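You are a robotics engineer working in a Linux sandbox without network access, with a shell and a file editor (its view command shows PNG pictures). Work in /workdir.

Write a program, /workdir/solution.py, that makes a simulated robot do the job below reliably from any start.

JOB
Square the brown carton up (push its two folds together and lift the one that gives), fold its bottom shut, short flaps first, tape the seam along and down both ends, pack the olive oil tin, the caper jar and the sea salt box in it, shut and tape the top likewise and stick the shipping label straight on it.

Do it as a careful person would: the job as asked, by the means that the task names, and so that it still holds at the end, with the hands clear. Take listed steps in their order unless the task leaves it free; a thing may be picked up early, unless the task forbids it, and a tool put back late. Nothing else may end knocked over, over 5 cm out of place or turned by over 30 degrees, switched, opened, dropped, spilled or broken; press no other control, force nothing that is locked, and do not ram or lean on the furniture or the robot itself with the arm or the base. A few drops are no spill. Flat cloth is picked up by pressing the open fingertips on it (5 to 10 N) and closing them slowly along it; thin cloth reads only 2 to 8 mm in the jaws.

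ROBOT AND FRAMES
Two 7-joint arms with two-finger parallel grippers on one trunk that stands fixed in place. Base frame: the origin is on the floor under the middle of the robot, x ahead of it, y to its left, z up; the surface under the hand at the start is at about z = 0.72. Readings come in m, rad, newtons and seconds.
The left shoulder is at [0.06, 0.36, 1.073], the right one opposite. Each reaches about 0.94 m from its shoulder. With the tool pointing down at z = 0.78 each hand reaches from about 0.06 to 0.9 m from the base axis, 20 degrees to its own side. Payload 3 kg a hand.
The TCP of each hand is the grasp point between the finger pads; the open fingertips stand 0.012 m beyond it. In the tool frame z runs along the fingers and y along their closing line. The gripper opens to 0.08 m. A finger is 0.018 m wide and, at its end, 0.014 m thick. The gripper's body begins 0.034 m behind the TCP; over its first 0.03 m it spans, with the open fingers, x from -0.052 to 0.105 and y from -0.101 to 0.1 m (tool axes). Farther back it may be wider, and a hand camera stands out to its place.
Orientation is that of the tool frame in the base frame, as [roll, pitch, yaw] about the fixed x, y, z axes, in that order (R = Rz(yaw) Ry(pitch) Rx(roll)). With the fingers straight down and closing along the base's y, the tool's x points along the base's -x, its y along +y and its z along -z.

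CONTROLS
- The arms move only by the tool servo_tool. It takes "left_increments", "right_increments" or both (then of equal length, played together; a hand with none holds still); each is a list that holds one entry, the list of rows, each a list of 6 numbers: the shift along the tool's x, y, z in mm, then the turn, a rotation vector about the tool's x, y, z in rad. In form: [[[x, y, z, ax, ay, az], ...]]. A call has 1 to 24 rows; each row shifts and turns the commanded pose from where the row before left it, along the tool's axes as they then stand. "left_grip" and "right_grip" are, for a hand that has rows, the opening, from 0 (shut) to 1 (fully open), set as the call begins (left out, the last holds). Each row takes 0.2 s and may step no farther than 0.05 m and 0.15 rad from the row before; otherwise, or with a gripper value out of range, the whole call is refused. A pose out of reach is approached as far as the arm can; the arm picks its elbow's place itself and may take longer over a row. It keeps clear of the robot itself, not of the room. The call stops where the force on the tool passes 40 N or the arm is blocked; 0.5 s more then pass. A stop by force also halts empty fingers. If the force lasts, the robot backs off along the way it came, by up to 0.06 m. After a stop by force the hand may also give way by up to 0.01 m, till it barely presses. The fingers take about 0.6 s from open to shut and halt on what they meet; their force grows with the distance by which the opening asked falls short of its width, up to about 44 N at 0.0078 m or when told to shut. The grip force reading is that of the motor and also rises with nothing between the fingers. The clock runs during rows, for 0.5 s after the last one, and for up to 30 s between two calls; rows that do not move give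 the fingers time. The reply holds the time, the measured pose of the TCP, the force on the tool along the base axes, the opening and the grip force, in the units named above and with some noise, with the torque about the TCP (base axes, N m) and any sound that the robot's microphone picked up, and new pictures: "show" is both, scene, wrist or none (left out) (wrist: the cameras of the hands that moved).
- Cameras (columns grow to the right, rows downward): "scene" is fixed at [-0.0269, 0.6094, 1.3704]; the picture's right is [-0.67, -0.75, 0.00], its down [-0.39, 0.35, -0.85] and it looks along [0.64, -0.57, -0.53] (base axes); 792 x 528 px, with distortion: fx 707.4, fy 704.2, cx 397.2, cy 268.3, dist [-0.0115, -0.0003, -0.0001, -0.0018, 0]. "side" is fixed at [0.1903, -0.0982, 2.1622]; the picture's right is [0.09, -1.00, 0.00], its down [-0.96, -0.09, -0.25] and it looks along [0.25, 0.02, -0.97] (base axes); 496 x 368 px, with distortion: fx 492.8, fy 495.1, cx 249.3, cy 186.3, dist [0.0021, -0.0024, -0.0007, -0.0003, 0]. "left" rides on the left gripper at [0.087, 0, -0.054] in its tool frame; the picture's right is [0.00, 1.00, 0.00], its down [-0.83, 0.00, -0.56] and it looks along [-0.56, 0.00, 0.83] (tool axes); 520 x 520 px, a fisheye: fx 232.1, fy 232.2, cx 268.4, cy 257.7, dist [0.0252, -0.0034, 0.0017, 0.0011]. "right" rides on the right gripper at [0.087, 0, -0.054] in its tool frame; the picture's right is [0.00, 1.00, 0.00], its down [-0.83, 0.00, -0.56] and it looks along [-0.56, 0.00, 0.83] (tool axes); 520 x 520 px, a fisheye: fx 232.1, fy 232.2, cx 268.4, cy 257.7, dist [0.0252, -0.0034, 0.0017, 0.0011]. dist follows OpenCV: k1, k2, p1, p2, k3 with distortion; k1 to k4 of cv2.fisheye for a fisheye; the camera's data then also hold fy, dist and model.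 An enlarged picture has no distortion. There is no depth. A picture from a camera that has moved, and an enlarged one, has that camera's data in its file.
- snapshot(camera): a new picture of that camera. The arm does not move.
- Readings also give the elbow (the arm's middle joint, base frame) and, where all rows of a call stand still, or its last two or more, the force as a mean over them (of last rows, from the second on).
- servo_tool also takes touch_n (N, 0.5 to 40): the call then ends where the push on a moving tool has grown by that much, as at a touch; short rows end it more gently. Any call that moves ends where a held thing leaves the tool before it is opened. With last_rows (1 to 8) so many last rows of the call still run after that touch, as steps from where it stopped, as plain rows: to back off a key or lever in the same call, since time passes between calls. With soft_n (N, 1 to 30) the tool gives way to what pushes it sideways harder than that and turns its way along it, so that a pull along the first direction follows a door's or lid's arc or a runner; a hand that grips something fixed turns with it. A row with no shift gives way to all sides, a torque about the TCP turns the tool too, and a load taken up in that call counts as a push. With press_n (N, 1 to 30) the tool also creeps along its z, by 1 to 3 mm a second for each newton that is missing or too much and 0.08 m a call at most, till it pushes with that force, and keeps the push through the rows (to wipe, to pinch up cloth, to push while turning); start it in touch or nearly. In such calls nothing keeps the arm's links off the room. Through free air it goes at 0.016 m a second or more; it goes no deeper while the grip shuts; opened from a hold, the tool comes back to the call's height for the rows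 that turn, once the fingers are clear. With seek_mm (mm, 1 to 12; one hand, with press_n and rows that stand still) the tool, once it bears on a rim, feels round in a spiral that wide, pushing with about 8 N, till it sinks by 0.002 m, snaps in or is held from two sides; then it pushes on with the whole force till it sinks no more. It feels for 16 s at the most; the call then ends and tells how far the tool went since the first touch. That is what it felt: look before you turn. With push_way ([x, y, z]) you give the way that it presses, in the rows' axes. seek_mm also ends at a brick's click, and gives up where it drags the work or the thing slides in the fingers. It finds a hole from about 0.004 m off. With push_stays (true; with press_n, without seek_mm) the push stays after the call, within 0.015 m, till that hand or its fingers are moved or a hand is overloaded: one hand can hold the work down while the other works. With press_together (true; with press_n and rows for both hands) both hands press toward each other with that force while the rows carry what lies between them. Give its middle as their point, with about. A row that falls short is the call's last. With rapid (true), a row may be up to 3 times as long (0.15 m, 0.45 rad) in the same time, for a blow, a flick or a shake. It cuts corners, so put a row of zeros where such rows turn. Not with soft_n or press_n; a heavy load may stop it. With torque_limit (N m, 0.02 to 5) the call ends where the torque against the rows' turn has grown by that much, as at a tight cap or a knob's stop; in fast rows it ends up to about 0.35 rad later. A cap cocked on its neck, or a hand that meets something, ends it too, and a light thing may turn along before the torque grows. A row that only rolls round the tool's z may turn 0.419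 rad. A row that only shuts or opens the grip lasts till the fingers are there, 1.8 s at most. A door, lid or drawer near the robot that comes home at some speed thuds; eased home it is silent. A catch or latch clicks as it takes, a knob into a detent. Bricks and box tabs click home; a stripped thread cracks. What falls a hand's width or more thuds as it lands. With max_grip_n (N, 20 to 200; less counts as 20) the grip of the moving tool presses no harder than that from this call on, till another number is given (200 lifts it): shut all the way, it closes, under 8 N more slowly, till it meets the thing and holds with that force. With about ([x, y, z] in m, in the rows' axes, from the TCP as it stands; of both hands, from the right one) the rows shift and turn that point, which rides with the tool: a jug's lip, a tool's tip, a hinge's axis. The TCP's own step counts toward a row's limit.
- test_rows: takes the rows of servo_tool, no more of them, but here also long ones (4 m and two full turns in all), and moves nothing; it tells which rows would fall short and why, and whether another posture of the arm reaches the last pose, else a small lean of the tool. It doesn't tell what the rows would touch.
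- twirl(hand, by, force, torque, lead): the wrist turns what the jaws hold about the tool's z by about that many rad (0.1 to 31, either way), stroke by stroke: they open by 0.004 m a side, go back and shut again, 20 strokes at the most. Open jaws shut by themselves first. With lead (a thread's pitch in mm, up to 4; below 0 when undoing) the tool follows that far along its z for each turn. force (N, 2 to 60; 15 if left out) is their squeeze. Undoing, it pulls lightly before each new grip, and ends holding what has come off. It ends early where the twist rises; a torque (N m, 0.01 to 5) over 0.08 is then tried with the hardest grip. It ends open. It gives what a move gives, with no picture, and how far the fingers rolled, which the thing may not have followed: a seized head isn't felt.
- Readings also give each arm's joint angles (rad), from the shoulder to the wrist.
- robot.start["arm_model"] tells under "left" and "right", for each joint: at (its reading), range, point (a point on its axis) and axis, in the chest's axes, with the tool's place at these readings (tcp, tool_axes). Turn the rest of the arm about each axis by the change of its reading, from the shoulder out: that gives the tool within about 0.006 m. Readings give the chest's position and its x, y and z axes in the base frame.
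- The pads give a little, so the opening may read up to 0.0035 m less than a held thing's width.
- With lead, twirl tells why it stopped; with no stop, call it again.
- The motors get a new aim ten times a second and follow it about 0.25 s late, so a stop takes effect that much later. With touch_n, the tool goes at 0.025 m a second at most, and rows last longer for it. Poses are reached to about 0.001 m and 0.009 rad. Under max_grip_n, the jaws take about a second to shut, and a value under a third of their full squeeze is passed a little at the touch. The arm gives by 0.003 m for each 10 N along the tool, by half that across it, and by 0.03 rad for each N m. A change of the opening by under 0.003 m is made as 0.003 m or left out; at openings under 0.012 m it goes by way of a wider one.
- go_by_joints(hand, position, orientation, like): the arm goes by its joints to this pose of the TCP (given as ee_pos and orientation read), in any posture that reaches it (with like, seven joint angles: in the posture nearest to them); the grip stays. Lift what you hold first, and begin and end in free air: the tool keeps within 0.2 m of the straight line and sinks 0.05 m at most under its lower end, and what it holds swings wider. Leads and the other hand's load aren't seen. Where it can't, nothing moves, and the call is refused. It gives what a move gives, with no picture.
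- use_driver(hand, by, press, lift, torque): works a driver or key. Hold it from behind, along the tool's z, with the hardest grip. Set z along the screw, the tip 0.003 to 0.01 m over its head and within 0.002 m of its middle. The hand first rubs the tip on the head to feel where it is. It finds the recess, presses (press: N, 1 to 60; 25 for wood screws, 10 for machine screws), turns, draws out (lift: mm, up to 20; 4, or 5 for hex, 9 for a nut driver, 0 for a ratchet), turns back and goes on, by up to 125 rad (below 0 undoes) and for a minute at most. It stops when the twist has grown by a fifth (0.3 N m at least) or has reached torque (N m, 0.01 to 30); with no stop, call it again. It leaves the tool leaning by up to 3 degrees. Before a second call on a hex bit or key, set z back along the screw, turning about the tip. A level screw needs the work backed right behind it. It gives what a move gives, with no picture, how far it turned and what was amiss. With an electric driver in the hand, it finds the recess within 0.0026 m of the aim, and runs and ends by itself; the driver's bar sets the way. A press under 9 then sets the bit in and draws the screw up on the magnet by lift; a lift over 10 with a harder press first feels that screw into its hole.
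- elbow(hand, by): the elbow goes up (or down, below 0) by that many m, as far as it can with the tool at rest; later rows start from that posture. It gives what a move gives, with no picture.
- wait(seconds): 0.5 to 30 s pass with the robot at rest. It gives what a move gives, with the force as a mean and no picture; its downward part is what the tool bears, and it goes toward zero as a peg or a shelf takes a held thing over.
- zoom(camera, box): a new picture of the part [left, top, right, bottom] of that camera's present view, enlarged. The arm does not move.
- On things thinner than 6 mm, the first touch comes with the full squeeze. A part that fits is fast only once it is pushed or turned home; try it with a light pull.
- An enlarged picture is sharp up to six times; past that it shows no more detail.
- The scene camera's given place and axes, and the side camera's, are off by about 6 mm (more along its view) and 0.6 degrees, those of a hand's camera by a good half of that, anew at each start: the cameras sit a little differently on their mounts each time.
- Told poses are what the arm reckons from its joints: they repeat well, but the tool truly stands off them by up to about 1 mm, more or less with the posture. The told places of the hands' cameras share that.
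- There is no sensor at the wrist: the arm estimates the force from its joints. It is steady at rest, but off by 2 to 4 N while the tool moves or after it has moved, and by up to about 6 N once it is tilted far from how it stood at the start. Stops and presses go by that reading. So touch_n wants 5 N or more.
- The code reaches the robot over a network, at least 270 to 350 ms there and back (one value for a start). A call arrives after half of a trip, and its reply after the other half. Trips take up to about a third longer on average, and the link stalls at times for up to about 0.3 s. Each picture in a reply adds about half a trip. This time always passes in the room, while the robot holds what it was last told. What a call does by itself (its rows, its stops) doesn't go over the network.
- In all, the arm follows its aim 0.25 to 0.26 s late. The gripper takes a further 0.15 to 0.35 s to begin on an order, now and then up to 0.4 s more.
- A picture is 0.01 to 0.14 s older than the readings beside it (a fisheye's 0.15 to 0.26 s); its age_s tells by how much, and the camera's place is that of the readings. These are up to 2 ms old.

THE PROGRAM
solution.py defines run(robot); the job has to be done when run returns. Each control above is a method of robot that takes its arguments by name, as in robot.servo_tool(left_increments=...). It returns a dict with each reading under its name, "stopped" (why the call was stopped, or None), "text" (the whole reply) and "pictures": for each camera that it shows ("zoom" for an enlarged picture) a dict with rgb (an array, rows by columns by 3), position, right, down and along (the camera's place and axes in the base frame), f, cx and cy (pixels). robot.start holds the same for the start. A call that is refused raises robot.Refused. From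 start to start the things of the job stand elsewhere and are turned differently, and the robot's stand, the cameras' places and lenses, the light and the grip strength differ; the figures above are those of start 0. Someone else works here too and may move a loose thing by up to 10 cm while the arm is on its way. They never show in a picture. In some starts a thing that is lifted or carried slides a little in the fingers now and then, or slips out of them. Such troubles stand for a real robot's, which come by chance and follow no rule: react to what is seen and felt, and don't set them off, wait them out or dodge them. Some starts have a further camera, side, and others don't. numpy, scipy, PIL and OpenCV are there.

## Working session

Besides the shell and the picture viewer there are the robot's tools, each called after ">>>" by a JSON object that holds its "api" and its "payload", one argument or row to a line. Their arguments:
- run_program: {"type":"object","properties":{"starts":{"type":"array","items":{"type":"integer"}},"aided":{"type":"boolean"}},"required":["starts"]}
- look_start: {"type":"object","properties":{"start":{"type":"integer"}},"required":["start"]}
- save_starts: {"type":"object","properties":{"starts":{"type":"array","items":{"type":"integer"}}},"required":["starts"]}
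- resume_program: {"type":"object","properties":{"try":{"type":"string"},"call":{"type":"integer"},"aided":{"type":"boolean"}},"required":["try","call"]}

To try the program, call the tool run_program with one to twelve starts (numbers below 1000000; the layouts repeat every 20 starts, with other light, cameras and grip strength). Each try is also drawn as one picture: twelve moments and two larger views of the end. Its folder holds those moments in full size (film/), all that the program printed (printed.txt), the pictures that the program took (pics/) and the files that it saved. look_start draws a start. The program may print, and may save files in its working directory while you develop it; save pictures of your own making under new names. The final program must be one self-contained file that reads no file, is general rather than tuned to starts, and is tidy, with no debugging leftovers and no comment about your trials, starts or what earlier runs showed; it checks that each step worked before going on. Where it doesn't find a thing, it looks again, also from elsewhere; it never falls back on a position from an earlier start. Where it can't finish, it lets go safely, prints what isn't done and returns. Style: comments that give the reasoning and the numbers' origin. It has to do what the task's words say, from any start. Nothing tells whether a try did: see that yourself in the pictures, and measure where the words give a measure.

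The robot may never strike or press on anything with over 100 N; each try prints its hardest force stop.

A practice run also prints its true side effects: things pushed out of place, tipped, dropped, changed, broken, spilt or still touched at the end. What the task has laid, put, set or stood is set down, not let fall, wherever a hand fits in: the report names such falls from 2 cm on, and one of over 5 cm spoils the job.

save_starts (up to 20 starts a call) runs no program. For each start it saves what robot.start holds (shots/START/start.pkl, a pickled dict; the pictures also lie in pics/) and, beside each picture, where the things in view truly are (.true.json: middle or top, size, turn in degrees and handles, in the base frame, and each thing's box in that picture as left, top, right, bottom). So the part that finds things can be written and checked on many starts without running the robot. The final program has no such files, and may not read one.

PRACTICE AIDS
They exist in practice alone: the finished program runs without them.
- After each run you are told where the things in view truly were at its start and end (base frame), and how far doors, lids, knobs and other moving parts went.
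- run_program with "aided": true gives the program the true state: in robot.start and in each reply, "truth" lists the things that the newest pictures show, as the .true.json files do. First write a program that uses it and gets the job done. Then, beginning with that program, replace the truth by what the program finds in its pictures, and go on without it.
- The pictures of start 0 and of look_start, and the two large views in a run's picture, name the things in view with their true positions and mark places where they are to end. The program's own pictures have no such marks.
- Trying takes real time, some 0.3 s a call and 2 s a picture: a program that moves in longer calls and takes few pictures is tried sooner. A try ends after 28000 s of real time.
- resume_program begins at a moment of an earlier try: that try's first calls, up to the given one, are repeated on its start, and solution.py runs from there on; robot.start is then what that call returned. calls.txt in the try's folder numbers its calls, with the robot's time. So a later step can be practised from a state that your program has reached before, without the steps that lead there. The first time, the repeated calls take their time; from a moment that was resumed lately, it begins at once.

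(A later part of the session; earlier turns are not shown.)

```bash
cd /workdir/dev; sed -n 400,770p src/f_job.py; cat src/z_debug.py
```

```text
        self.see_carton()

    def nudge(self, goal):
        """Turn the carton on the spot and push it across its seam, between the fingers of both hands."""
        arms, box = self.arms, self.box
        goal = goal.level(box.origin[2])
        turned = Place(*box.origin[:2], goal.yaw, box.origin[2])
        self.hover(OPEN, left=raised(nudging(box, 1, 0.04), 0.12), right=raised(nudging(box, -1, 0.04), 0.12))
        arms.both(lambda s, gap: nudging(box, s, gap), [0.02], step=0.02)
        arms.both(lambda s, gap: nudging(box, s, gap), [0.001], step=CREEP)
        arms.both(lambda s, place: nudging(place, s, 0), between(box, turned, 12) + [goal], step=0.01, rest=1)
        arms.both(lambda s, gap: nudging(goal, s, gap), [0.02], step=0.01)
        self.box = goal
        self.see_carton()

    def lay_on_end(self):
        arms = self.arms
        if self.posture != 'upended':
            return
        self.nudge(self.cleared(plan_clamping, self.clouds, self.box))
        goal = self.cleared(plan_on_end, self.clouds, self.box)
        box = self.box
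        arms.go(left=raised(clamping(box, 1, 0.04), 0.12), right=raised(clamping(box, -1, 0.04), 0.12), grip=0.05)
        arms.both(lambda s, gap: clamping(box, s, gap), [0.02], step=0.025)
        # 5 mm into each wall make 8 N, which hold the empty carton.
        arms.both(lambda s, gap: clamping(box, s, gap), [-0.005], step=0.003, rest=2)
        self.put_back = lambda: self.set_down(*HANDS)
        middle = box.level(RIM_UPENDED - HEIGHT / 2)
        way = quarter_turn(middle, goal.level(TABLE + END))
        arms.move(**{hand: carried(arms.aim[hand], middle.origin, way) for hand in HANDS}, step=0.014, turn=0.09)
        arms.move(**{hand: raised(arms.aim[hand], -0.012) for hand in HANDS}, step=0.003, rest=1)
        self.put_back = None
        arms.move(**{hand: [moved(arms.aim[hand], goal.y * SIDE[hand] * 0.025),
                            moved(arms.aim[hand], goal.y * SIDE[hand] * 0.06 + Z * 0.15)] for hand in HANDS}, step=0.025)
        self.expect('on end', goal, [0, 0, 0, 0])
        self.see_carton()

    def stand_up(self):
        if self.posture != 'on end':
            return
        self.packing_place = goal = self.cleared(plan_top, self.clouds)
        for name, place in list(self.room.goods.items()):
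            if crowding(self.room, name, place, goal) > 8:
                self.set_aside(name, sweep(self.clouds.top, goal)())
        point = self.box.at(0.016 - HEIGHT / 2 + SHORT_DROP - FLAP, 0, HALF_L + BOARD / 2)
        self.tip_over(self.box, point, goal.shifted(0, 0, 3).level(TABLE + BOARD + HEIGHT / 2))
        self.expect('upright', goal, [0, 0, 0, 0, 0])
        self.see_carton()

    # ------------------------------------------------------------ flaps

    def fold_bottom_short(self):
        arms, box = self.arms, self.box

        def hands(s, at):
            return short_push(box, s, *at)
        self.hover(OPEN, left=raised(hands(1, (0, 0.04)), 0.12), right=raised(hands(-1, (0, 0.04)), 0.12))
        arms.both(hands, [(0, 0.03)], step=0.03)
        arms.both(hands, [(0, 0)], step=0.005)
        # A crease keeps 55 % of its bend, so they go to 150 degrees to rest nearly level.
        arms.both(hands, [(bend, 0) for bend in (*range(3, 31, 3), *range(35, 151, 5))], rest=2)
        arms.both(hands, [(bend, 0.002) for bend in range(145, 49, -8)])
        self.expect('upended', box, [0, 82, 0, 82, 0])
        self.see_carton()
        if min(self.shape[1], self.shape[3]) < 45 or abs(self.shape[0]) > 10:
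            raise Trouble('the short flaps did not fold')

    def shift_to_station(self):
        arms = self.arms
        goal = self.cleared(plan_bottom, self.clouds).level(RIM_UPENDED)
        pinch = upright_pinch(self.box, 1)
        arms.park(RIGHT)
        self.hover(0.04, left=raised(pinch, 0.1))
        arms.move(left=pinch, step=SLOW)
        self.pinch_flap()
        arms.move(left=raised(upright_pinch(goal, 1), 0.001), step=0.015, turn=0.08, rest=1)
        self.put_back = None
        arms.grip(LEFT, 0.04)
        self.box = goal
        self.see_carton()
        if self.box.apart(goal) > 0.015 or abs(self.box.yaw - goal.yaw) > 5:
            raise Trouble('the carton did not come along')

    def splay(self):
        """Bend the long flaps outward, out of the way of the hand that packs."""
        arms, box = self.arms, self.box

        def hands(s, at):
            return splaying(box, s, *at)
        self.hover(0.06, left=raised(hands(1, (0, 0)), 0.1), right=raised(hands(-1, (0, 0)), 0.1))
        arms.both(lambda s, z: raised(hands(s, (0, 0.018)), z), [0.04], step=0.02)
        arms.both(hands, [(0, 0.018), *((bend, 0) for bend in (*range(0, -31, -3), *range(-35, -141, -5)))], step=0.005, rest=2)
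        arms.both(hands, [(bend, 0.003) for bend in range(-140, -59, 8)], step=0.02)
        self.expect('upright', box, [0, 0, -77, 0, -77])
        self.see_carton()
        if max(self.shape[2], self.shape[4]) > -60:
            raise Trouble('the long flaps did not stay out')

    def unsplay(self):
        arms, box = self.arms, self.box
        start = min(self.shape[2], self.shape[4])

        def hands(s, at):
            return unsplaying(box, s, *at)
        self.hover(0.06, left=raised(hands(1, (start, 0.015)), 0.15), right=raised(hands(-1, (start, 0.015)), 0.15))
        arms.both(lambda s, z: raised(hands(s, (start, 0.015)), z), [0.04])
        arms.both(hands, [(start, 0.015)], step=0.008)
        # They spring back by 25 degrees.
        arms.both(hands, [(bend, 0) for bend in (*np.arange(start, 23, 4), 24)], step=0.005, rest=2)
        arms.both(hands, [(bend, 0) for bend in range(24, -25, -8)])
        self.expect('upright', box, [0, 0, -2, 0, -2])
        self.see_carton()
        if min(self.shape[2], self.shape[4]) < -25:
            raise Trouble('the long flaps did not come up')

    def fold_top_short(self):
        arms, box = self.arms, self.box
        # The near flap can go deep, over the jar; the far one meets the salt box soon after 100 degrees.
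        for hand, other, s, deepest in ((LEFT, RIGHT, -1, 112), (RIGHT, LEFT, 1, 101)):
            arms.park(other)
            arms.go(**{hand: short_press(box, s, 0, 0.08)}, grip=0)
            arms.move(**{hand: short_press(box, s, 0, 0.015)}, step=0.02)
            arms.move(**{hand: short_press(box, s, 0)}, step=0.003)
            arms.move(**{hand: [short_press(box, s, bend) for bend in (*range(2, 41, 2), *range(43, deepest + 1, 3))]}, rest=2)
            arms.move(**{hand: [*(short_press(box, s, bend, 0.003) for bend in range(deepest, 45, -8)), short_press(box, s, 45, 0.1)]})
        self.expect('upright', box, [0, 52, -2, 58, -2])
        self.see_carton()
        if min(self.shape[1], self.shape[3]) < 35:
            raise Trouble('the short flaps did not fold')

    def fold_long(self):
        """Shut the long flaps over the short ones; ends with the left hand holding both down."""
        arms, box = self.arms, self.box
        bends = (0, *range(2, 39, 2))
        arms.go(right=moved(long_press(box, -1, 0, 0.1), -box.y * 0.14), grip=0.06)
        # The long flaps jam on short ones that are not level, so the left hand holds those down at first.
        held = bool(max(self.shape[2], self.shape[4]) < 25)
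        self.hover(OPEN, left=hold_short(box, 0.12, 0.01, 18))
        if held:
            arms.move(left=hold_short(box, 0.055, 0.01, 18), step=0.02)
            arms.move(left=[hold_short(box, 0.006, 0.008, 18), hold_short(box, 0.004, -0.005, 18), hold_short(box, 0, -0.005, 5),
                            hold_short(box, -0.006)], step=0.005, turn=0.05)
        arms.move(right=[moved(long_press(box, -1, 0, 0.02), -box.y * 0.05), long_press(box, -1, 0, 0.015)])
        arms.move(right=[long_press(box, -1, bend) for bend in bends], step=0.003)
        arms.move(left=[hold_short(box, 0.07)] * held + [moved(hold_short(box, 0.12), box.y * 0.04)], step=0.02)
        arms.move(left=long_press(box, 1, 0, 0.012), grip=0.06)
        arms.move(left=[long_press(box, 1, bend) for bend in bends], step=0.003)
        arms.both(lambda s, bend: long_press(box, s, bend), range(41, 93, 3), rest=2)
        hold = hold_long(box, -0.008)

        def letting_go(s):
            return [*(long_press(box, s, bend, 0.004) for bend in range(85, 34, -8)), moved(long_press(box, s, 35, 0.03), box.y * s * 0.03)]
        if self.posture == 'upended':
            # The empty carton stays put only if the hold comes down evenly on both flaps.
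            arms.move(left=letting_go(1), right=letting_go(-1))
            arms.go(left=hold_long(box, 0.14), right=moved(arms.aim[RIGHT], Z * 0.1 - box.y * 0.1), grip=OPEN)
            arms.move(left=hold_long(box, 0.06), step=0.02)
            arms.move(left=hold, step=0.005, rest=2)
        else:
            # The top's short flaps would push the long ones open again, so the right hand keeps its flap down meanwhile.
            arms.move(right=moved(long_press(box, -1, 92), box.axes @ vec(0.045, -0.012, 0)), step=0.008)
            arms.move(left=letting_go(1))
            arms.go(left=backed(hold, 0.12), grip=OPEN)
            arms.move(left=backed(hold, 0.03), step=0.01)
            arms.move(left=hold, step=CREEP, rest=2)
            arms.move(right=[backed(arms.aim[RIGHT], 0.05), raised(backed(arms.aim[RIGHT], 0.08), 0.12)], step=0.02)
        self.expect(self.posture, box, SHUT)
        self.see_carton([RIGHT])

    # ------------------------------------------------------------ tape and label

    def take_gun(self):
        """The left hand holds the flaps meanwhile, so this step looks after its own second tries."""
        arms, room = self.arms, self.room
        for _ in range(TRIES):
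            room.gun, view = self.seek('tape gun', lambda views: find_gun(views, room.on_table), RIGHT, room.gun.at(0.08, 0))
            arms.go(right=raised(self.gun_grip(), 0.2), grip=0.04)
            # Someone may move it while the hand is on its way, so the last look is from 15 mm over its roll.
            for height in (0.11, 0.055):
                arms.move(right=raised(self.gun_grip(), height), step=0.02, rest=2)
                place = refit(gun_model, room.gun, 'red', view, self.view(RIGHT))
                if not place:
                    break
                room.gun = place
            if not place or arms.move(right=raised(self.gun_grip(), 0.008), step=CREEP, touch_n=8)['stopped']:
                continue
            arms.move(right=self.gun_grip(), step=CREEP)
            self.put_back = self.put_gun
            arms.grip(RIGHT, 0)
            for height, step in ((0.04, 0.008), (0.3, 0.025)):
                if self.has_gun():
                    arms.move(right=raised(self.gun_grip(), height), step=step)
            if self.has_gun():
                return
            self.put_back = None
            arms.grip(RIGHT, 0.04)
        raise Trouble('the tape gun does not stay between the fingers')

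    def gun_grip(self):
        return holding((self.room.gun.origin, self.room.gun.axes), GUN_GRASP)

    def has_gun(self):
        """Its handle is 22 mm thick; a gun that is twisted in the jaws forces them apart."""
        return 0.018 < self.arms.opening(RIGHT) < 0.0255

    def put_gun(self):
        arms, pose = self.arms, self.gun_grip()
        arms.rise(RIGHT)
        if arms.opening(RIGHT) > 0.018:
            arms.go(right=raised(pose, 0.36), step=0.03, turn=0.1)
            arms.move(right=raised(pose, 0.06), step=0.03)
            arms.move(right=raised(pose, 0.001), step=0.005, touch_n=10)
        self.put_back = None
        arms.grip(RIGHT, 0.04)
        arms.rise(RIGHT)

    def roll_tape(self):
        """One strip: up the far end, along the seam and down the near end.

        The tape sticks under about 4 N. A push on an end wall twists the long gun and forces
        the jaws apart, by 5 degrees in the weakest grip, so such a grip aims deeper.
        """
        arms, box, r = self.arms, self.box, ROLLER_R
        give = np.interp(arms.reading['right_finger_force'], [21, 36], [0.007, 0])

        def gun(x, z, lean):
            return holding(gun_at(box, x, z, lean), GUN_GRASP)
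        arms.go(right=[moved(gun(0.06, 0.11, -10), -box.y * 0.1), gun(END + 0.01, 0.07, -12), gun(END + r + 0.012, 0.02, -18)],
                step=0.03, turn=0.1)
        if not self.has_gun():
            raise Trouble('the tape gun slipped')
        arms.move(right=gun(END + r + 0.012, -0.04, -25), step=0.02)
        arms.move(right=gun(END + r - 0.009, -0.04, -25), step=0.003, rest=2)
        arms.heard = ''
        # The roller clears the step at the ends of the flaps: pushed ahead of the hand, it would jam there.
        arms.move(right=[gun(END + r - 0.009 - give, -0.004, -25), gun(END + r - 0.006 - give, 0.006, -24),
                         gun(END + 0.004 - give / 3, r + 0.005, -20), gun(END - 0.012, r + 0.005, -12),
                         gun(END - 0.018, r - 0.004, -10), gun(0.05, r - 0.004, -5)], step=0.005, rest=2)
        if 'rip' not in arms.heard:
            raise Trouble('the tape did not come off the roll')
        # The first 55 mm of tape hold the flaps, so the left hand can make way.
        arms.move(left=hold_long(box, 0.04), step=0.01)
        arms.go(left=[moved(hold_long(box, 0.08), box.y * 0.15), moved(hold_side(box, 0.08), box.y * 0.1), hold_side(box, 0.015)])
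        arms.move(left=hold_side(box, -0.008), step=0.003, rest=2)
        arms.move(right=[gun(-0.04, r - 0.004, 15), gun(0.01 - END, r - 0.004, 30)], step=0.008)
        # On the near end the gun leans far over, which keeps its blade off the tape and halves the twist.
        wall = -END - r
        arms.move(right=[gun(wall + r / 2, r - 0.005, 40), gun(wall - 0.004, 0.002, 54), gun(wall - 0.005, -0.006, 72),
                         gun(wall + 0.004 + give / 3, -0.008, 72), gun(wall + 0.004 + give * 0.7, -0.05, 72)],
                  step=0.0035, turn=0.08, rest=2)
        # Leaning back brings the blade onto the tape; failing that, it tears as the gun leaves.
        arms.heard = ''
        for lean in (48, 43, 39, 36):
            arms.move(right=gun(wall + 0.0055 + give * 1.3, -0.05, lean), step=0.006, turn=0.05, rest=2)
            if 'snap' in arms.heard:
                break
        arms.move(right=gun(-END - 0.03, -0.05, lean), step=CREEP)
        arms.move(right=[gun(-END - 0.04, 0.05, 30), moved(gun(-END, 0.08, 0), -box.y * 0.2)], step=0.03, turn=0.1)
        arms.move(left=hold_side(box, 0.05), step=0.02)

    def shut_and_tape(self):
        arms = self.arms
        if min(self.shape[2], self.shape[4]) < 80:
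            self.fold_long()
        else:
            arms.park(RIGHT)
            arms.go(left=hold_long(self.box, 0.1), grip=OPEN)
            arms.move(left=hold_long(self.box, 0.02), step=0.02)
            arms.move(left=hold_long(self.box, -0.008), step=CREEP, rest=2)
        self.take_gun()
        self.roll_tape()
        arms.park(LEFT)
        self.put_gun()
        for hand in HANDS:
            arms.ease(hand, vantage(self.box.at(SIDE[hand] * 0.09, 0), self.box.yaw + 135 - 90 * SIDE[hand], 0.11, 0.16, 20))
        views = self.see_carton(views=[self.view(hand) for hand in HANDS])
        seam, *legs = tape_cover(self.box, views)
        if seam < 0.85 or min(legs) < 0.03:
            raise Trouble(f'the tape covers {seam:.0%} of the seam and runs {min(legs) * 1000:.0f} mm down one end')

    def label_spot(self):
        """As on the leaflet, the label goes lengthwise in the middle of one half of the top; this is its far end."""
        return self.box.shifted(LABEL_L / 2, HALF_W + BOARD - LABEL_W / 2)

    def label_on_top(self):
        views, z = self.see_carton(), RIM_UPRIGHT + BOARD
        guess = self.label_spot().shifted(-LABEL_L / 2, 0).numbers
        found = best_fit([(label_model(z), guess)], views, 'white', (0.02, 0.02, 5), 0.5)
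        return Place(*found[0]) if found else find_label(views, lambda x, y: Place(x, y, 0).apart(self.box) < END, z)

    def take_label(self):
        arms, room = self.arms, self.room
        goal = self.cleared(plan_labelling, self.clouds, self.box)
        if goal is not self.box:
            self.nudge(goal)
        arms.park(RIGHT)
        room.label, _ = self.seek('label', lambda views: find_label(views, room.on_table), LEFT, room.label.origin)
        fetch, pull = label_way(room.label)
        arms.go(left=[raised(fetch[0], 0.15), fetch[0]], grip=0.04)
        arms.move(left=fetch[1], step=0.01)
        arms.move(left=fetch[2:], step=0.005, rest=1)
        arms.grip(LEFT, 0)
        arms.move(left=pull, step=0.005)

    def lay_label(self):
        """The label hangs at 47 degrees: its far end touches first, and then the hand lets it down."""
        arms, spot = self.arms, self.label_spot()

        def laying(x, z, pitch):
            return label_pinch(spot, x, 0, z, pitch)
        arms.go(left=laying(-0.067, 0.11, 35), step=0.02, turn=0.07, rest=3)
        arms.move(left=[laying(-0.067, 0.069, 35), laying(-0.078, 0.054, 35), laying(-0.086, 0.038, 40),
                        laying(-0.089, 0.025, 48), laying(-0.088, 0.017, 55)], step=CREEP, turn=0.04, rest=2)
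        arms.grip(LEFT, 0.012)
        arms.move(left=laying(-0.118, 0.02, 55), step=0.003, rest=2)
        arms.move(left=[laying(-0.135, 0.035, 55), laying(-0.135, 0.1, 70)], step=0.01)

    def stick_label(self):
        arms = self.arms
        # On a second try the label may be between the fingers or on the carton already.
        if arms.opening(LEFT) > 0.003 and not self.label_on_top():
            self.take_label()
        if arms.opening(LEFT) < 0.003:
            arms.park(RIGHT)
            self.lay_label()
        for x in (-0.019, -0.057, -0.09):
            pressing = top_grip(self.label_spot().shifted(x, 0), RIM_UPRIGHT - 0.003, 0)
            arms.go(left=raised(pressing, 0.04), grip=0.03, step=0.03)
            arms.move(left=raised(pressing, 0.02), step=0.01)
            arms.move(left=pressing, step=CREEP, rest=2)
            arms.move(left=raised(pressing, 0.04), step=0.01)
        label = self.label_on_top()
        if not label:
            raise Trouble('the label is not on the carton')
        askew = abs(wrap(label.yaw - self.box.yaw, period=180))
        if askew > 4:
            print(f'The label sits {askew:.0f} degrees askew; it cannot be peeled off again.')

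    def steps(self):
        return [('finding the things', self.survey),
                ('squaring the carton', self.square),
                ('turning its bottom up', self.upend),
                ('folding the short bottom flaps', self.fold_bottom_short),
                ('moving it to where it is taped', self.shift_to_station),
                ('shutting and taping the bottom', self.shut_and_tape),
                ('laying it on its end', self.lay_on_end),
                ('standing it on its bottom', self.stand_up),
                ('opening the top', self.splay),
                *((f'packing the {name}', lambda name=name: self.pack(name)) for name in GOODS),
                ('raising the long top flaps', self.unsplay),
                ('folding the short top flaps', self.fold_top_short),
                ('shutting and taping the top', self.shut_and_tape),
                ('sticking the label on', self.stick_label)]


def run(robot):
    job = Job(robot)
    steps = job.steps()
    for k, (name, step) in enumerate(steps):
        try:
            job.do(name, step)
        except Trouble as trouble:
            print(f'{trouble}. Not done: ' + ', '.join(name for name, _ in steps[k:]))
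            return
    print('The carton is packed, taped and labelled.')

# ================================================================ DEV ONLY
import sys, json, pickle, base64, traceback, time, zlib
np.set_printoptions(precision=1, suppress=True, linewidth=200)
class D: log=None; n=0; truth={}; first={}; pics=0; last=[]; t0=0
def print(*a):
    if D.log is None: D.log=open('log.txt','w')
    D.log.write(' '.join(str(x) for x in a)+'\n'); D.log.flush()
def fm(v,k=0): return '('+','.join(f'{x:.{k}f}' for x in v)+')'
def fp(p): return 'None' if p is None else ('(%.0f,%.0f,%.1f)'%(p.origin[0]*1000,p.origin[1]*1000,p.yaw) if isinstance(p,Place) else str(p))
def enc(o):
    if isinstance(o,(Place,Eye,Room)): return {'__c':type(o).__name__,**{k:enc(v) for k,v in vars(o).items()}}
    if isinstance(o,dict): return {k:enc(v) for k,v in o.items()}
    if type(o) in (list,tuple): return type(o)(enc(v) for v in o)
    if isinstance(o,np.ndarray) and o.size>3000: return o.astype(np.float16)
    return o
def dec(o):
    if isinstance(o,dict) and '__c' in o:
        x=object.__new__(globals()[o['__c']]); vars(x).update({k:dec(v) for k,v in o.items() if k!='__c'}); return x
    if isinstance(o,dict): return {k:dec(v) for k,v in o.items()}
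    if type(o) in (list,tuple): return type(o)(dec(v) for v in o)
    if isinstance(o,np.ndarray) and o.dtype==np.float16: return o.astype(float)
    return o
_call=Arms.call
def call(self,control,**kw):
    D.n+=1
    try: r=_call(self,control,**kw)
    except Trouble as t: D.n-=1; print('  REFUSED',str(t)[:200]); raise
    for t in r.get('truth',[]) or []: D.truth[t['name']]=t
    ex=[l for l in r['text'].split('\n') if l and not l.startswith(('clock','left_','right_','chest','camera','picture')) and 'joints allow' not in l and 'every row' not in l]
    if control in('snapshot','zoom'): ex=[l for l in ex if l.startswith('heard')]
    ex=[l for l in ex if set(l[6:].replace(',',' ').split())!={'rip'}]
    if ex: print(f'  #{D.n}',control[:5],' | '.join(ex)[:260])
    if 'left_ee_pos' in r:
        with open('q.txt','a') as f:
            f.write(f"{D.n} {r['clock']:.0f} {control[:5]} "+' '.join(f"{h[0].upper()}{fm(np.array(r[h+'_ee_pos'])*1000)} F{fm(r[h+'_contact_force'])} o{r[h+'_opening']*1000:.1f} q{fm(r[h+'_joint angles'],1)}" for h in HANDS)+'\n')
        for h in HANDS:
            if np.linalg.norm(r[h+'_contact_force'])>26: print(f'  #{D.n} FORCE',h,fm(r[h+'_contact_force']))
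    return r
Arms.call=call
_view=Job.view
def view(self,hand):
    old=D.truth; D.truth={}
    v=_view(self,hand); name=f'v{D.n:03d}{hand[0]}'; v.name=name; v.truth=D.truth; D.truth={**old,**D.truth}
    cv2.imwrite(name+'.png',v.picture['rgb'][...,::-1])
    json.dump({**{k:np.asarray(x).tolist() for k,x in v.picture.items() if k!='rgb'},'hand':hand,'mount':v.eye.mount.tolist(),'cast':v.eye.cast.tolist(),'level':v.eye.table_level,'truth':v.truth},open(name+'.json','w'))
    for n,t in v.truth.items():
        if n in (*GOODS,'red tape gun','brown carton') and 'centre' in t:
            if n in D.first and math.dist(D.first[n],t['centre'])>0.006 and n!='brown carton': print(f'  #{D.n} moved {n} {fm(np.array(D.first[n])*1000)}->{fm(np.array(t["centre"])*1000)} yaw{t["yaw"]} tilt{t["tilt"]}')
            D.first[n]=t['centre']
    return v
Job.view=view
def carton_error(blocks,yaw,T,lying):
    walls=blocks[::3]; mid=walls[:,0]+walls[:,1:].sum(1)/2; es=[]
    for n in ('brown carton','brown carton back wall','brown carton left wall','brown carton right wall'):
        if n in T:
            d=mid-T[n]['centre']; es.append(d[np.argmin(np.linalg.norm(d,axis=1))])
    s='e'+fm(np.mean(es,0)*1000,1)+'max%.1f'%(np.linalg.norm(es,axis=1).max()*1000) if es else ''
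    if 'brown carton' in T: s+=' dyaw%.1f'%wrap(yaw-T['brown carton']['yaw'],period=90)
    return s+' '+' '.join(''.join(w[0] if w!='back' else 'k' for w in k.split()[2:])+f"={T[k]['now']:.0f}" for k in sorted(T) if 'now' in T[k] and 'carton' in k and abs(T[k]['now'])>2.5 and 'back wall' not in k and 'right wall' not in k)
_locate=Job.locate
def locate(self,posture,guess,views):
    numbers,agree=_locate(self,posture,guess,views); T={k:t for v in views for k,t in v.truth.items()}
    with open('fits.txt','a') as f: f.write(json.dumps([[k for k,p in POSTURES.items() if p is posture][0],list(guess),[v.name for v in views],list(numbers),agree])+'\n')
    print(f'  #{D.n} see {fp(Place(*numbers[:3]))} d{fm((numbers-guess)[:2]*1000)} {fm(numbers[3:])} a{agree:.2f}',carton_error(posture.model(numbers),numbers[2],T,False))
    return numbers,agree
Job.locate=locate
def thing_error(p,n):
    t=D.truth.get(n)
    if not p or not t or 'centre' not in t: return ''
    off={'red tape gun':('handles',7,0),'shipping label':('centre',0,90)}.get(n,('centre',0,0)); c=t[off[0]]; c=c[0] if off[0]=='handles' else c
    e=Place(c[0],c[1],t['yaw']+off[2]).local(p.origin)*1000
    return 'e(%.1f,%.1f,%.1f)'%(e[0]-off[1]+5.5*(n==TIN),e[1],0 if n==JAR else wrap(p.yaw-t['yaw']-off[2],period=360 if n in(TIN,'red tape gun') else 180))
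def logged(name,thing=None):
    f=globals()[name]
    def g(*a,**k):
        t=time.process_time(); r=f(*a,**k); t=time.process_time()-t
        if isinstance(r,Plan): print(f'  {name} {fp(r.choice)} {r.blocking or ""} {t:.1f}s')
        else: n=thing or a[0]; print(f'  {name} {n[-3:]} {fp(r)}',thing_error(r,n))
        return r
    g.__name__=name; globals()[name]=g
for _n in [n for n in globals() if n.startswith('plan_')]+['find_good']: logged(_n)
_refit=refit
def refit(model,place,tint,a,b):
    ag=fit(model,place.numbers,(0.005,0.005,4),[b],tint); r=_refit(model,place,tint,a,b); n='red tape gun' if tint=='red' else tint if isinstance(tint,str) else SALT; print('  refit',b.name,fp(r),thing_error(r,n),'a%.2f d%.1f'%(ag[1],Place(*ag[0]).apart(place)*1000)); return r
logged('find_gun','red tape gun'); logged('find_label','shipping label')
_cover=tape_cover
def tape_cover(box,views):
    r=_cover(box,views); print('  tape',fm(r,3),views[0].name); return r
_bare=bare_share
_check=Job.check_carton
def check_carton(self,*hands):
    global fit
    f=fit
    def g(model,guess,spread,views,*a,**k):
        n,agree=f(model,guess,spread,views,*a,**k); print('  hover',views[0].name,fm((n-guess)[:2]*1000,1),'%.1f a%.2f b%.2f'%(n[2]-guess[2],agree,_bare(model(guess),views))); return n,agree
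    fit=g
    try: _check(self,*hands)
    finally: fit=f
Job.check_carton=check_carton
_lot=Job.label_on_top
def label_on_top(self):
    l=_lot(self); t=D.truth.get('shipping label',{})
    print('  label',l and (fm(self.box.local(l.origin)[:2]*1000,1),round(wrap(l.yaw-self.box.yaw,period=180),1)),t and 'true '+fm(self.box.local(t['centre'])*1000,1)+' %.0f tilt %s'%(wrap(t['yaw']+90-self.box.yaw,period=180),t['tilt'])); return l
Job.label_on_top=label_on_top
def gun_state(job,tag):
    t=[t for t in job.arms.call('snapshot',camera='scene').get('truth',[]) or [] if t['name']=='red tape gun']
    if t and 'handles' in t[0]:
        p,R=job.arms.pose(RIGHT); A=R@GUN_GRASP[1].T; o=p-A@GUN_GRASP[0]; r=job.arms.reading
        print('  gun',tag,'handle',fm(A.T@(t[0]['handles'][0]-o)*1000-(7,0,0),1),'centre',fm(A.T@(t[0]['centre']-o)*1000,1),'ff%.0f o%.1f'%(r['right_finger_force'],r['right_opening']*1000))
_roll=Job.roll_tape
def roll_tape(self):
    gun_state(self,'lifted')
    try: _roll(self)
    finally: gun_state(self,'after')
Job.roll_tape=roll_tape
_do=Job.let_go
def let_go(self):
    D.pics+=1; print(f'  TROUBLE{D.pics} #{D.n}',''.join(f'{f.name}:{f.lineno} ' for f in traceback.extract_tb(sys.exc_info()[2])[1:]))
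    for c in ('scene',*HANDS):
        r=self.arms.call('snapshot',camera=c); cv2.imwrite(f'y{D.pics}_{c}.png',r['pictures'][c]['rgb'][...,::-1])
    _do(self)
Job.let_go=let_go
def run(robot):
    job=Job(robot); first=0
    if 'RESUME' in globals():
        S=pickle.loads(zlib.decompress(base64.b64decode(RESUME))); first=S['k']; D.n+=S['n']; vars(job).update(dec(S['job'])); job.arms.aim=S['aim']
        if 9<=first<=11: job.see_carton()
    try:
        for k,(name,step) in enumerate(job.steps()):
            if k<first: continue
            if k>=globals().get('LAST',99): break
            pickle.dump(dict(k=k,n=D.n,aim=job.arms.aim,job=enc({a:v for a,v in vars(job).items() if a not in('arms','clouds','last_views')})),open(f'state{k}.pkl','wb'))
            print(f"[{k}] {name} #{D.n} t{job.arms.reading['clock']:.0f}")
            job.do(name,step)
            if k==0:
                print('  cal',carton_error(job.carton_blocks(),job.box.yaw,D.truth,True),[fm(e.mount*1000,1) for e in job.eyes.values()],fp(job.box))
        print('DONE',f"t{job.arms.reading['clock']:.0f}")
    except Exception as e:
        print('FAILED',f'#{D.n}',repr(e)[:300]); print(''.join(f'{f.name}:{f.lineno} ' for f in traceback.extract_tb(e.__traceback__)))
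        for c in ('scene',*HANDS): cv2.imwrite(f'z_{c}.png',robot.snapshot(camera=c)['pictures'][c]['rgb'][...,::-1])
```

```bash
cd /workdir/dev; cat G Q B M; echo; ./G 76 2 11 12 | cut -c1-220 | head -120
```

```text
#!/usr/bin/env python3
"""G run [starts..] [-s stage] : condensed logs (only troubles and unusual lines)"""
import sys,glob,re
a=sys.argv[1:]; run=a[0]; ks=a[1:]
for d in sorted(glob.glob(f'/workdir/runs/{int(run):03d}_*'),key=lambda d:int(d.split('start')[1])):
    if ks and d.split('start')[1] not in ks: continue
    print('==',d[14:]); stage=''; seen=set()
    for l in open(d+'/log.txt'):
        l=l.rstrip()
        if l.startswith('['): stage=l.split(']')[0]+'] '+l.split()[-2]; continue
        if re.match(r'\s+(#\d+ see|hover|find_|plan_|cal |refit)',l):
            m=re.search(r'hover.* a([\d.]+)',l)
            if not (m and float(m.group(1))<0.45) and 'None' not in l: continue
        if re.search(r'heard: (rip|snap|,| )*$',l) or 'test_' in l: continue
        key=re.sub(r'[-\d.#]+','',l)
        if key in seen and 'tape (' not in l and 'moved' not in l: continue
        seen.add(key)
        if stage: print(stage); stage=''
        print(l[:200])
#!/usr/bin/env python3
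"""Q run start from to [L|R]: readings"""
import sys,re
r,s,a,b=sys.argv[1:5]; h=sys.argv[5] if len(sys.argv)>5 else 'L'
for l in open(f'/workdir/runs/{int(r):03d}_start{s}/q.txt'):
    n=int(l.split()[0])
    if int(a)<=n<=int(b):
        head,rest=l.split(' L(',1); L,R=rest.split(' R(')
        print(head,'('+(L if h=='L' else R).strip())
#!/usr/bin/env python3
"""B [run_dir_prefix stage] [last=N] [extra.py]: build the debug solution.py (optionally resuming at a stage)"""
import sys,glob,pickle,base64,zlib,os
src=''.join(open(f).read() for f in sorted(glob.glob('/workdir/dev/src/[a-fz]_*.py')))
a=[x for x in sys.argv[1:] if not x.startswith('last=') and not x.endswith('.py')]
for x in sys.argv[1:]:
    if x.startswith('last='): src+=f'\nLAST={x[5:]}\n'
    if x.endswith('.py'): src+='\n'+open('/workdir/dev/'+x).read()
if a:
    d=glob.glob(f'/workdir/runs/{a[0]}*')[0]; raw=open(f'{d}/state{a[1]}.pkl','rb').read()
    src+=f'\nRESUME={base64.b64encode(zlib.compress(raw))!r}\n'; print('resume',os.path.basename(d),'call',pickle.loads(raw)['n'])
compile(src,'s','exec'); open('/workdir/solution.py','w').write(src)
#!/usr/bin/env python3
"""M cols width names... : montage of pictures of the last run -> /tmp/a.jpg"""
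import sys,glob,cv2,numpy as np,os,re
ds=sorted(glob.glob('/workdir/runs/*'),key=lambda d:int(os.path.basename(d).split('_')[0]))
d=ds[-1]; a=sys.argv[1:]
if a[0].startswith('@'): r,_,k=a[0][1:].partition('_'); d=[x for x in ds if int(os.path.basename(x).split('_')[0])==int(r) and (not k or x.endswith('start'+k))][0]; a=a[1:]
n,w=int(a[0]),int(a[1]); fs=[]
for p in a[2:]: fs+=sorted(glob.glob(os.path.join(d,p+'.png')))
ims=[]
for f in fs:
    i=cv2.imread(f); i=cv2.resize(i,(w,int(w*i.shape[0]/i.shape[1])),interpolation=cv2.INTER_AREA)
    cv2.putText(i,os.path.basename(f)[:-4],(4,16),0,0.5,(0,255,255),1,cv2.LINE_AA); ims.append(i)
rows=[]
for k in range(0,len(ims),n):
    r=ims[k:k+n]; h=max(i.shape[0] for i in r)
    r=np.hstack([np.pad(i,((0,h-i.shape[0]),(0,0),(0,0))) for i in r]); rows.append(np.pad(r,((0,0),(0,n*w-r.shape[1]),(0,0))))
cv2.imwrite('/tmp/a.jpg',np.vstack(rows),[1,90])

== 076_start2
[1] #8
  #44 FORCE left (1,28,5)
[4] #86
moving it to where it is taped: the carton seems to have been moved
  TROUBLE1 #89 shift_to_station:1854 hover:1538 check_carton:2244 check_carton:1534
[5] #113
  gun lifted handle (-13.4,0.5,0.9) centre (86.8,17.5,1.0) ff38 o22.0
  gun after handle (-13.6,0.2,-10.5) centre (84.5,16.6,6.9) ff38 o22.0
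shutting and taping the bottom: the carton is not as expected
  TROUBLE2 #178 shut_and_tape:2057 see_carton:1503
shutting and taping the bottom: the carton is nowhere to be seen
  TROUBLE3 #191 find_carton:1520
FAILED #216 Trouble('shutting and taping the bottom failed 4 times')
run:2281 do:1421
== 076_start11
[1] #8
  #44 FORCE left (2,29,6)
  #44 FORCE right (-5,-27,-0)
[5] #98
  gun lifted handle (-15.8,0.6,-0.3) centre (84.6,17.3,-0.2) ff33 o21.8
  gun after handle (-8.6,-0.3,0.4) centre (92.4,17.3,-0.4) ff33 o21.8
shutting and taping the bottom: the carton is not as expected
  TROUBLE1 #163 shut_and_tape:2057 see_carton:1503
  #197 moved red tape gun (553,-511,749)->(563,-508,749) yaw8.0 tilt0
shutting and taping the bottom: the tape did not come off the roll
  TROUBLE2 #213 shut_and_tape:2052 roll_tape:2260 roll_tape:2021
  #299 servo right hand out of reach, approached as far as the arm can: row 1 (row 1: joint 4 at its end (1 is at the shoulder); short by 0.004 m and 0.017 rad)
shutting and taping the bottom: a pose was out of reach
  TROUBLE4 #299 shut_and_tape:2045 fold_long:1929 both:369 move:354
FAILED #306 Trouble('shutting and taping the bottom failed 4 times')
run:2281 do:1421
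== 076_start12
[1] #8
  #32 moved olive oil tin (447,99,740)->(760,192,740) yaw-99.0 tilt0
  #52 FORCE left (0,33,7)
  #52 FORCE right (-6,-28,10)
[5] #107
  gun lifted handle (-15.3,0.5,-1.0) centre (85.2,17.1,0.1) ff40 o22.0
  gun after handle (-2.6,-0.0,-27.0) centre (87.1,17.1,17.7) ff40 o22.0
shutting and taping the bottom: the carton is not as expected
  TROUBLE1 #172 shut_and_tape:2057 see_carton:1503
  #187 servo left hand out of reach, approached as far as the arm can: row 1 (row 1: the arm would meet the other arm; short by 0.004 m and 0.035 rad)
shutting and taping the bottom: a pose was out of reach
  TROUBLE2 #187 shut_and_tape:2045 fold_long:1919 hover:1537 go:365 move:354
FAILED #219 Trouble('shutting and taping the bottom failed 4 times')
run:2281 do:1421
```

```bash
cd /workdir/dev; sed -n '/^\[5\]/,/TROUBLE1/p' ../runs/076_start11/log.txt | cut -c1-200 | head -40; ./Q 76 11 120 165 L | cut -c1-110; ./Q 76 11 135 165 R | cut -c1-110; ./M @76_11 3 500 'y1_*'
```

```text
[5] shutting and taping the bottom #98 t206
  hover v101l (0.7,-0.5) 0.0 a0.78 b0.06
  #114 FORCE left (-1,0,28)
  #115 FORCE left (-1,0,27)
  #116 see (472,-215,40.5) d(0,-9) (1,90,90,90,90) a0.82 e(-1.5,-0.0,0.0)max2.2 dyaw-0.5 kbf=85 fbf=70 ftf=3 lbf=89 lw=89 rbf=89
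  #117 FORCE left (-2,0,27)
  find_gun gun (471,-539,8.2) e(2.2,0.8,0.2)
  #119 FORCE left (-2,1,28)
  #120 FORCE left (-2,0,27)
  refit v121r (471,-539,8.2) e(1.8,1.0,0.2) a0.74 d0.7
  #122 FORCE left (-2,0,26)
  refit v123r (471,-538,8.1) e(2.7,1.4,0.1) a0.70 d1.3
  #124 FORCE left (-2,1,27)
  #125 FORCE left (-2,0,26)
  #126 FORCE left (-2,0,26)
  #127 FORCE left (-2,1,27)
  #128 FORCE left (-2,1,27)
  gun lifted handle (-15.8,0.6,-0.3) centre (84.6,17.3,-0.2) ff33 o21.8
  #130 FORCE left (-3,1,27)
  #131 FORCE left (-2,0,26)
  #132 FORCE left (-3,1,26)
  #133 FORCE left (-3,1,26)
  #134 FORCE left (-3,1,28)
  #135 FORCE left (-2,-0,26)
  #150 servo heard: snap
  gun after handle (-8.6,-0.3,0.4) centre (92.4,17.3,-0.4) ff33 o21.8
  #163 see (482,-199,42.5) d(10,15) (-1,90,90,90,90) a0.06 e(50.2,3.5,0.0)max155.9 dyaw-33.5 kbf=-35 fbf=53 lbf=90 lw=87 rbf=90
shutting and taping the bottom: the carton is not as expected
  TROUBLE1 #163 shut_and_tape:2057 see_carton:1503 
120 266 servo (429,-229,917) F(-2,0,27) o80.0 q(1.1,0.5,-0.0,1.9,-1.2,0.5,-1.5)
122 268 servo (429,-229,917) F(-2,0,26) o80.0 q(1.1,0.5,-0.0,1.9,-1.2,0.5,-1.5)
124 272 servo (429,-229,917) F(-2,1,27) o80.0 q(1.1,0.5,-0.0,1.9,-1.2,0.5,-1.5)
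125 273 servo (429,-229,917) F(-2,0,26) o80.0 q(1.1,0.5,-0.0,1.9,-1.2,0.5,-1.5)
126 275 servo (429,-229,917) F(-2,0,26) o80.0 q(1.1,0.5,-0.0,1.9,-1.2,0.5,-1.5)
127 278 servo (429,-229,917) F(-2,1,27) o80.0 q(1.1,0.5,-0.0,1.9,-1.2,0.5,-1.5)
128 281 servo (429,-229,917) F(-2,1,27) o80.0 q(1.1,0.5,-0.0,1.9,-1.2,0.5,-1.5)
130 287 servo (429,-229,917) F(-3,1,27) o80.0 q(1.1,0.5,-0.0,1.9,-1.2,0.5,-1.5)
131 289 servo (429,-229,917) F(-2,0,26) o80.0 q(1.1,0.5,-0.0,1.9,-1.2,0.5,-1.5)
132 291 servo (429,-229,917) F(-3,1,26) o80.0 q(1.1,0.5,-0.0,1.9,-1.2,0.5,-1.5)
133 293 servo (429,-229,917) F(-3,1,26) o80.0 q(1.1,0.5,-0.0,1.9,-1.2,0.5,-1.5)
134 299 servo (428,-229,917) F(-3,1,28) o80.0 q(1.1,0.5,-0.0,1.9,-1.2,0.5,-1.5)
135 303 servo (428,-229,916) F(-2,-0,26) o80.0 q(1.1,0.5,-0.0,1.9,-1.2,0.5,-1.5)
136 305 servo (432,-239,951) F(-1,1,-2) o80.0 q(1.0,0.5,0.0,1.9,-1.1,0.5,-1.5)
137 311 servo (363,-94,991) F(-2,0,-0) o80.0 q(0.9,-0.0,-0.0,2.5,-0.9,0.1,0.6)
138 313 servo (431,-166,926) F(-2,0,-0) o80.0 q(0.9,0.4,-0.0,2.2,-0.8,-0.0,0.8)
139 316 servo (432,-167,909) F(0,0,11) o80.0 q(1.0,0.4,-0.2,2.2,-0.8,-0.1,0.8)
140 321 servo (430,-168,908) F(-5,-0,7) o80.0 q(1.0,0.4,-0.1,2.2,-0.8,-0.1,0.8)
141 324 servo (430,-169,908) F(-4,-2,6) o80.0 q(1.0,0.4,-0.2,2.2,-0.8,-0.1,0.8)
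142 329 servo (430,-169,908) F(-3,-2,6) o80.0 q(1.0,0.4,-0.2,2.2,-0.8,-0.1,0.8)
143 335 servo (430,-168,908) F(-3,-1,7) o80.0 q(1.0,0.4,-0.2,2.2,-0.8,-0.1,0.8)
144 339 servo (431,-167,908) F(-2,1,7) o80.0 q(1.0,0.4,-0.1,2.2,-0.8,-0.1,0.8)
145 343 servo (432,-166,908) F(0,3,7) o79.6 q(1.0,0.4,-0.2,2.2,-0.8,-0.1,0.8)
146 345 servo (433,-166,907) F(1,3,6) o79.6 q(1.0,0.4,-0.2,2.2,-0.8,-0.1,0.8)
147 347 servo (433,-166,907) F(2,2,6) o79.6 q(1.0,0.4,-0.2,2.2,-0.8,-0.1,0.8)
148 348 servo (433,-166,906) F(2,3,5) o79.6 q(1.0,0.4,-0.2,2.2,-0.8,-0.1,0.8)
149 351 servo (432,-168,908) F(1,-1,7) o80.0 q(1.0,0.4,-0.2,2.2,-0.8,-0.1,0.8)
150 355 servo (430,-168,908) F(-3,-1,7) o80.0 q(1.0,0.4,-0.2,2.2,-0.8,-0.1,0.8)
151 356 servo (431,-167,961) F(-0,0,-1) o80.0 q(0.8,0.3,0.1,2.2,-0.7,0.0,0.7)
153 358 servo (433,-167,1101) F(-1,1,-1) o80.0 q(0.6,0.1,0.4,2.2,-0.2,0.3,0.2)
154 361 go_by (450,251,1101) F(-1,2,-1) o80.0 q(0.3,-0.5,-0.0,2.5,0.0,1.1,-0.8)
155 366 servo (450,250,1101) F(-0,2,0) o80.0 q(0.3,-0.5,0.0,2.5,0.0,1.1,-0.8)
156 369 servo (450,250,1100) F(-0,2,-1) o80.0 q(0.3,-0.5,0.0,2.5,0.0,1.1,-0.8)
157 372 servo (450,250,1100) F(-1,2,-1) o80.0 q(0.3,-0.5,0.0,2.5,0.0,1.1,-0.8)
158 375 servo (450,250,1100) F(-1,2,-1) o80.0 q(0.3,-0.5,0.0,2.5,0.0,1.1,-0.8)
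159 378 servo (450,250,1100) F(-1,2,-1) o80.0 q(0.3,-0.5,0.0,2.5,0.0,1.1,-0.8)
160 380 go_by (550,-47,1052) F(-0,1,-0) o80.0 q(0.5,0.2,0.1,1.9,0.4,0.9,-1.2)
161 383 go_by (549,-47,1052) F(-0,1,-1) o80.0 q(0.5,0.2,0.1,1.9,0.4,0.9,-1.2)
135 303 servo (551,-149,1079) F(10,7,9) o27.7 q(-0.1,0.4,0.2,1.8,0.9,1.8,0.8)
136 305 servo (549,-153,1073) F(2,0,-3) o21.8 q(-0.1,0.4,0.2,1.8,0.8,1.9,0.9)
137 311 servo (549,-153,1073) F(3,-0,-3) o21.8 q(-0.1,0.4,0.2,1.8,0.8,1.9,0.9)
138 313 servo (549,-152,1073) F(1,-1,-3) o21.8 q(-0.1,0.4,0.2,1.8,0.9,1.9,0.9)
139 316 servo (549,-152,1073) F(1,-2,-3) o21.8 q(-0.1,0.4,0.2,1.8,0.9,1.9,0.9)
140 321 servo (406,-275,1075) F(5,1,-3) o24.2 q(-0.3,-0.1,0.1,2.3,0.8,1.9,0.2)
141 324 servo (355,-318,1068) F(6,1,-1) o23.0 q(-0.3,-0.2,-0.0,2.5,0.7,1.9,-0.1)
142 329 servo (301,-365,1036) F(5,3,1) o22.6 q(-0.4,-0.2,-0.1,2.6,0.6,1.9,-0.5)
143 335 servo (262,-399,973) F(4,1,5) o23.0 q(-0.5,0.1,-0.2,2.6,0.5,1.9,-1.1)
144 339 servo (268,-393,930) F(-2,-3,8) o28.1 q(-0.5,0.2,-0.2,2.6,0.5,1.8,-1.2)
145 343 servo (305,-361,986) F(-4,-4,10) o30.4 q(-0.4,-0.0,-0.2,2.6,0.6,1.8,-0.6)
146 345 servo (315,-353,996) F(-5,-4,12) o31.2 q(-0.4,-0.0,-0.1,2.6,0.6,1.8,-0.5)
147 347 servo (323,-346,1002) F(-5,-4,13) o32.0 q(-0.3,-0.1,-0.1,2.6,0.6,1.8,-0.4)
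148 348 servo (328,-341,1007) F(-4,-5,13) o32.4 q(-0.3,-0.1,-0.1,2.6,0.6,1.8,-0.3)
149 351 servo (311,-356,1005) F(-1,1,8) o32.4 q(-0.4,-0.1,-0.1,2.6,0.6,1.9,-0.3)
150 355 servo (546,-418,1148) F(2,-0,-3) o21.8 q(-0.3,0.4,-0.1,1.4,0.7,2.4,0.6)
151 356 servo (546,-418,1148) F(2,-1,-4) o21.8 q(-0.3,0.4,-0.1,1.4,0.7,2.4,0.6)
153 358 servo (546,-418,1148) F(2,-0,-5) o21.8 q(-0.3,0.4,-0.1,1.4,0.7,2.4,0.6)
154 361 go_by (546,-418,1148) F(2,-1,-3) o21.8 q(-0.3,0.4,-0.1,1.4,0.7,2.4,0.6)
155 366 servo (522,-531,1109) F(0,-0,-4) o21.8 q(-0.3,-0.3,-0.1,2.4,0.2,0.8,-0.6)
156 369 servo (524,-531,810) F(-0,-0,-4) o21.8 q(-0.3,0.4,0.1,2.4,1.2,0.1,-1.6)
157 372 servo (523,-530,751) F(-2,-0,-3) o21.8 q(-0.5,0.6,0.2,2.3,1.6,0.0,-2.0)
158 375 servo (523,-530,750) F(-1,-1,1) o40.2 q(-0.5,0.6,0.2,2.3,1.6,0.0,-2.0)
159 378 servo (522,-530,1098) F(-0,0,1) o40.2 q(-0.3,-0.3,-0.1,2.4,0.2,0.7,-0.6)
160 380 go_by (522,-531,1098) F(-1,-0,-1) o40.2 q(-0.3,-0.3,-0.1,2.4,0.2,0.7,-0.6)
161 383 go_by (396,-383,1051) F(-0,-2,1) o40.2 q(-0.6,-0.6,0.3,2.7,0.6,1.2,-2.1)
```

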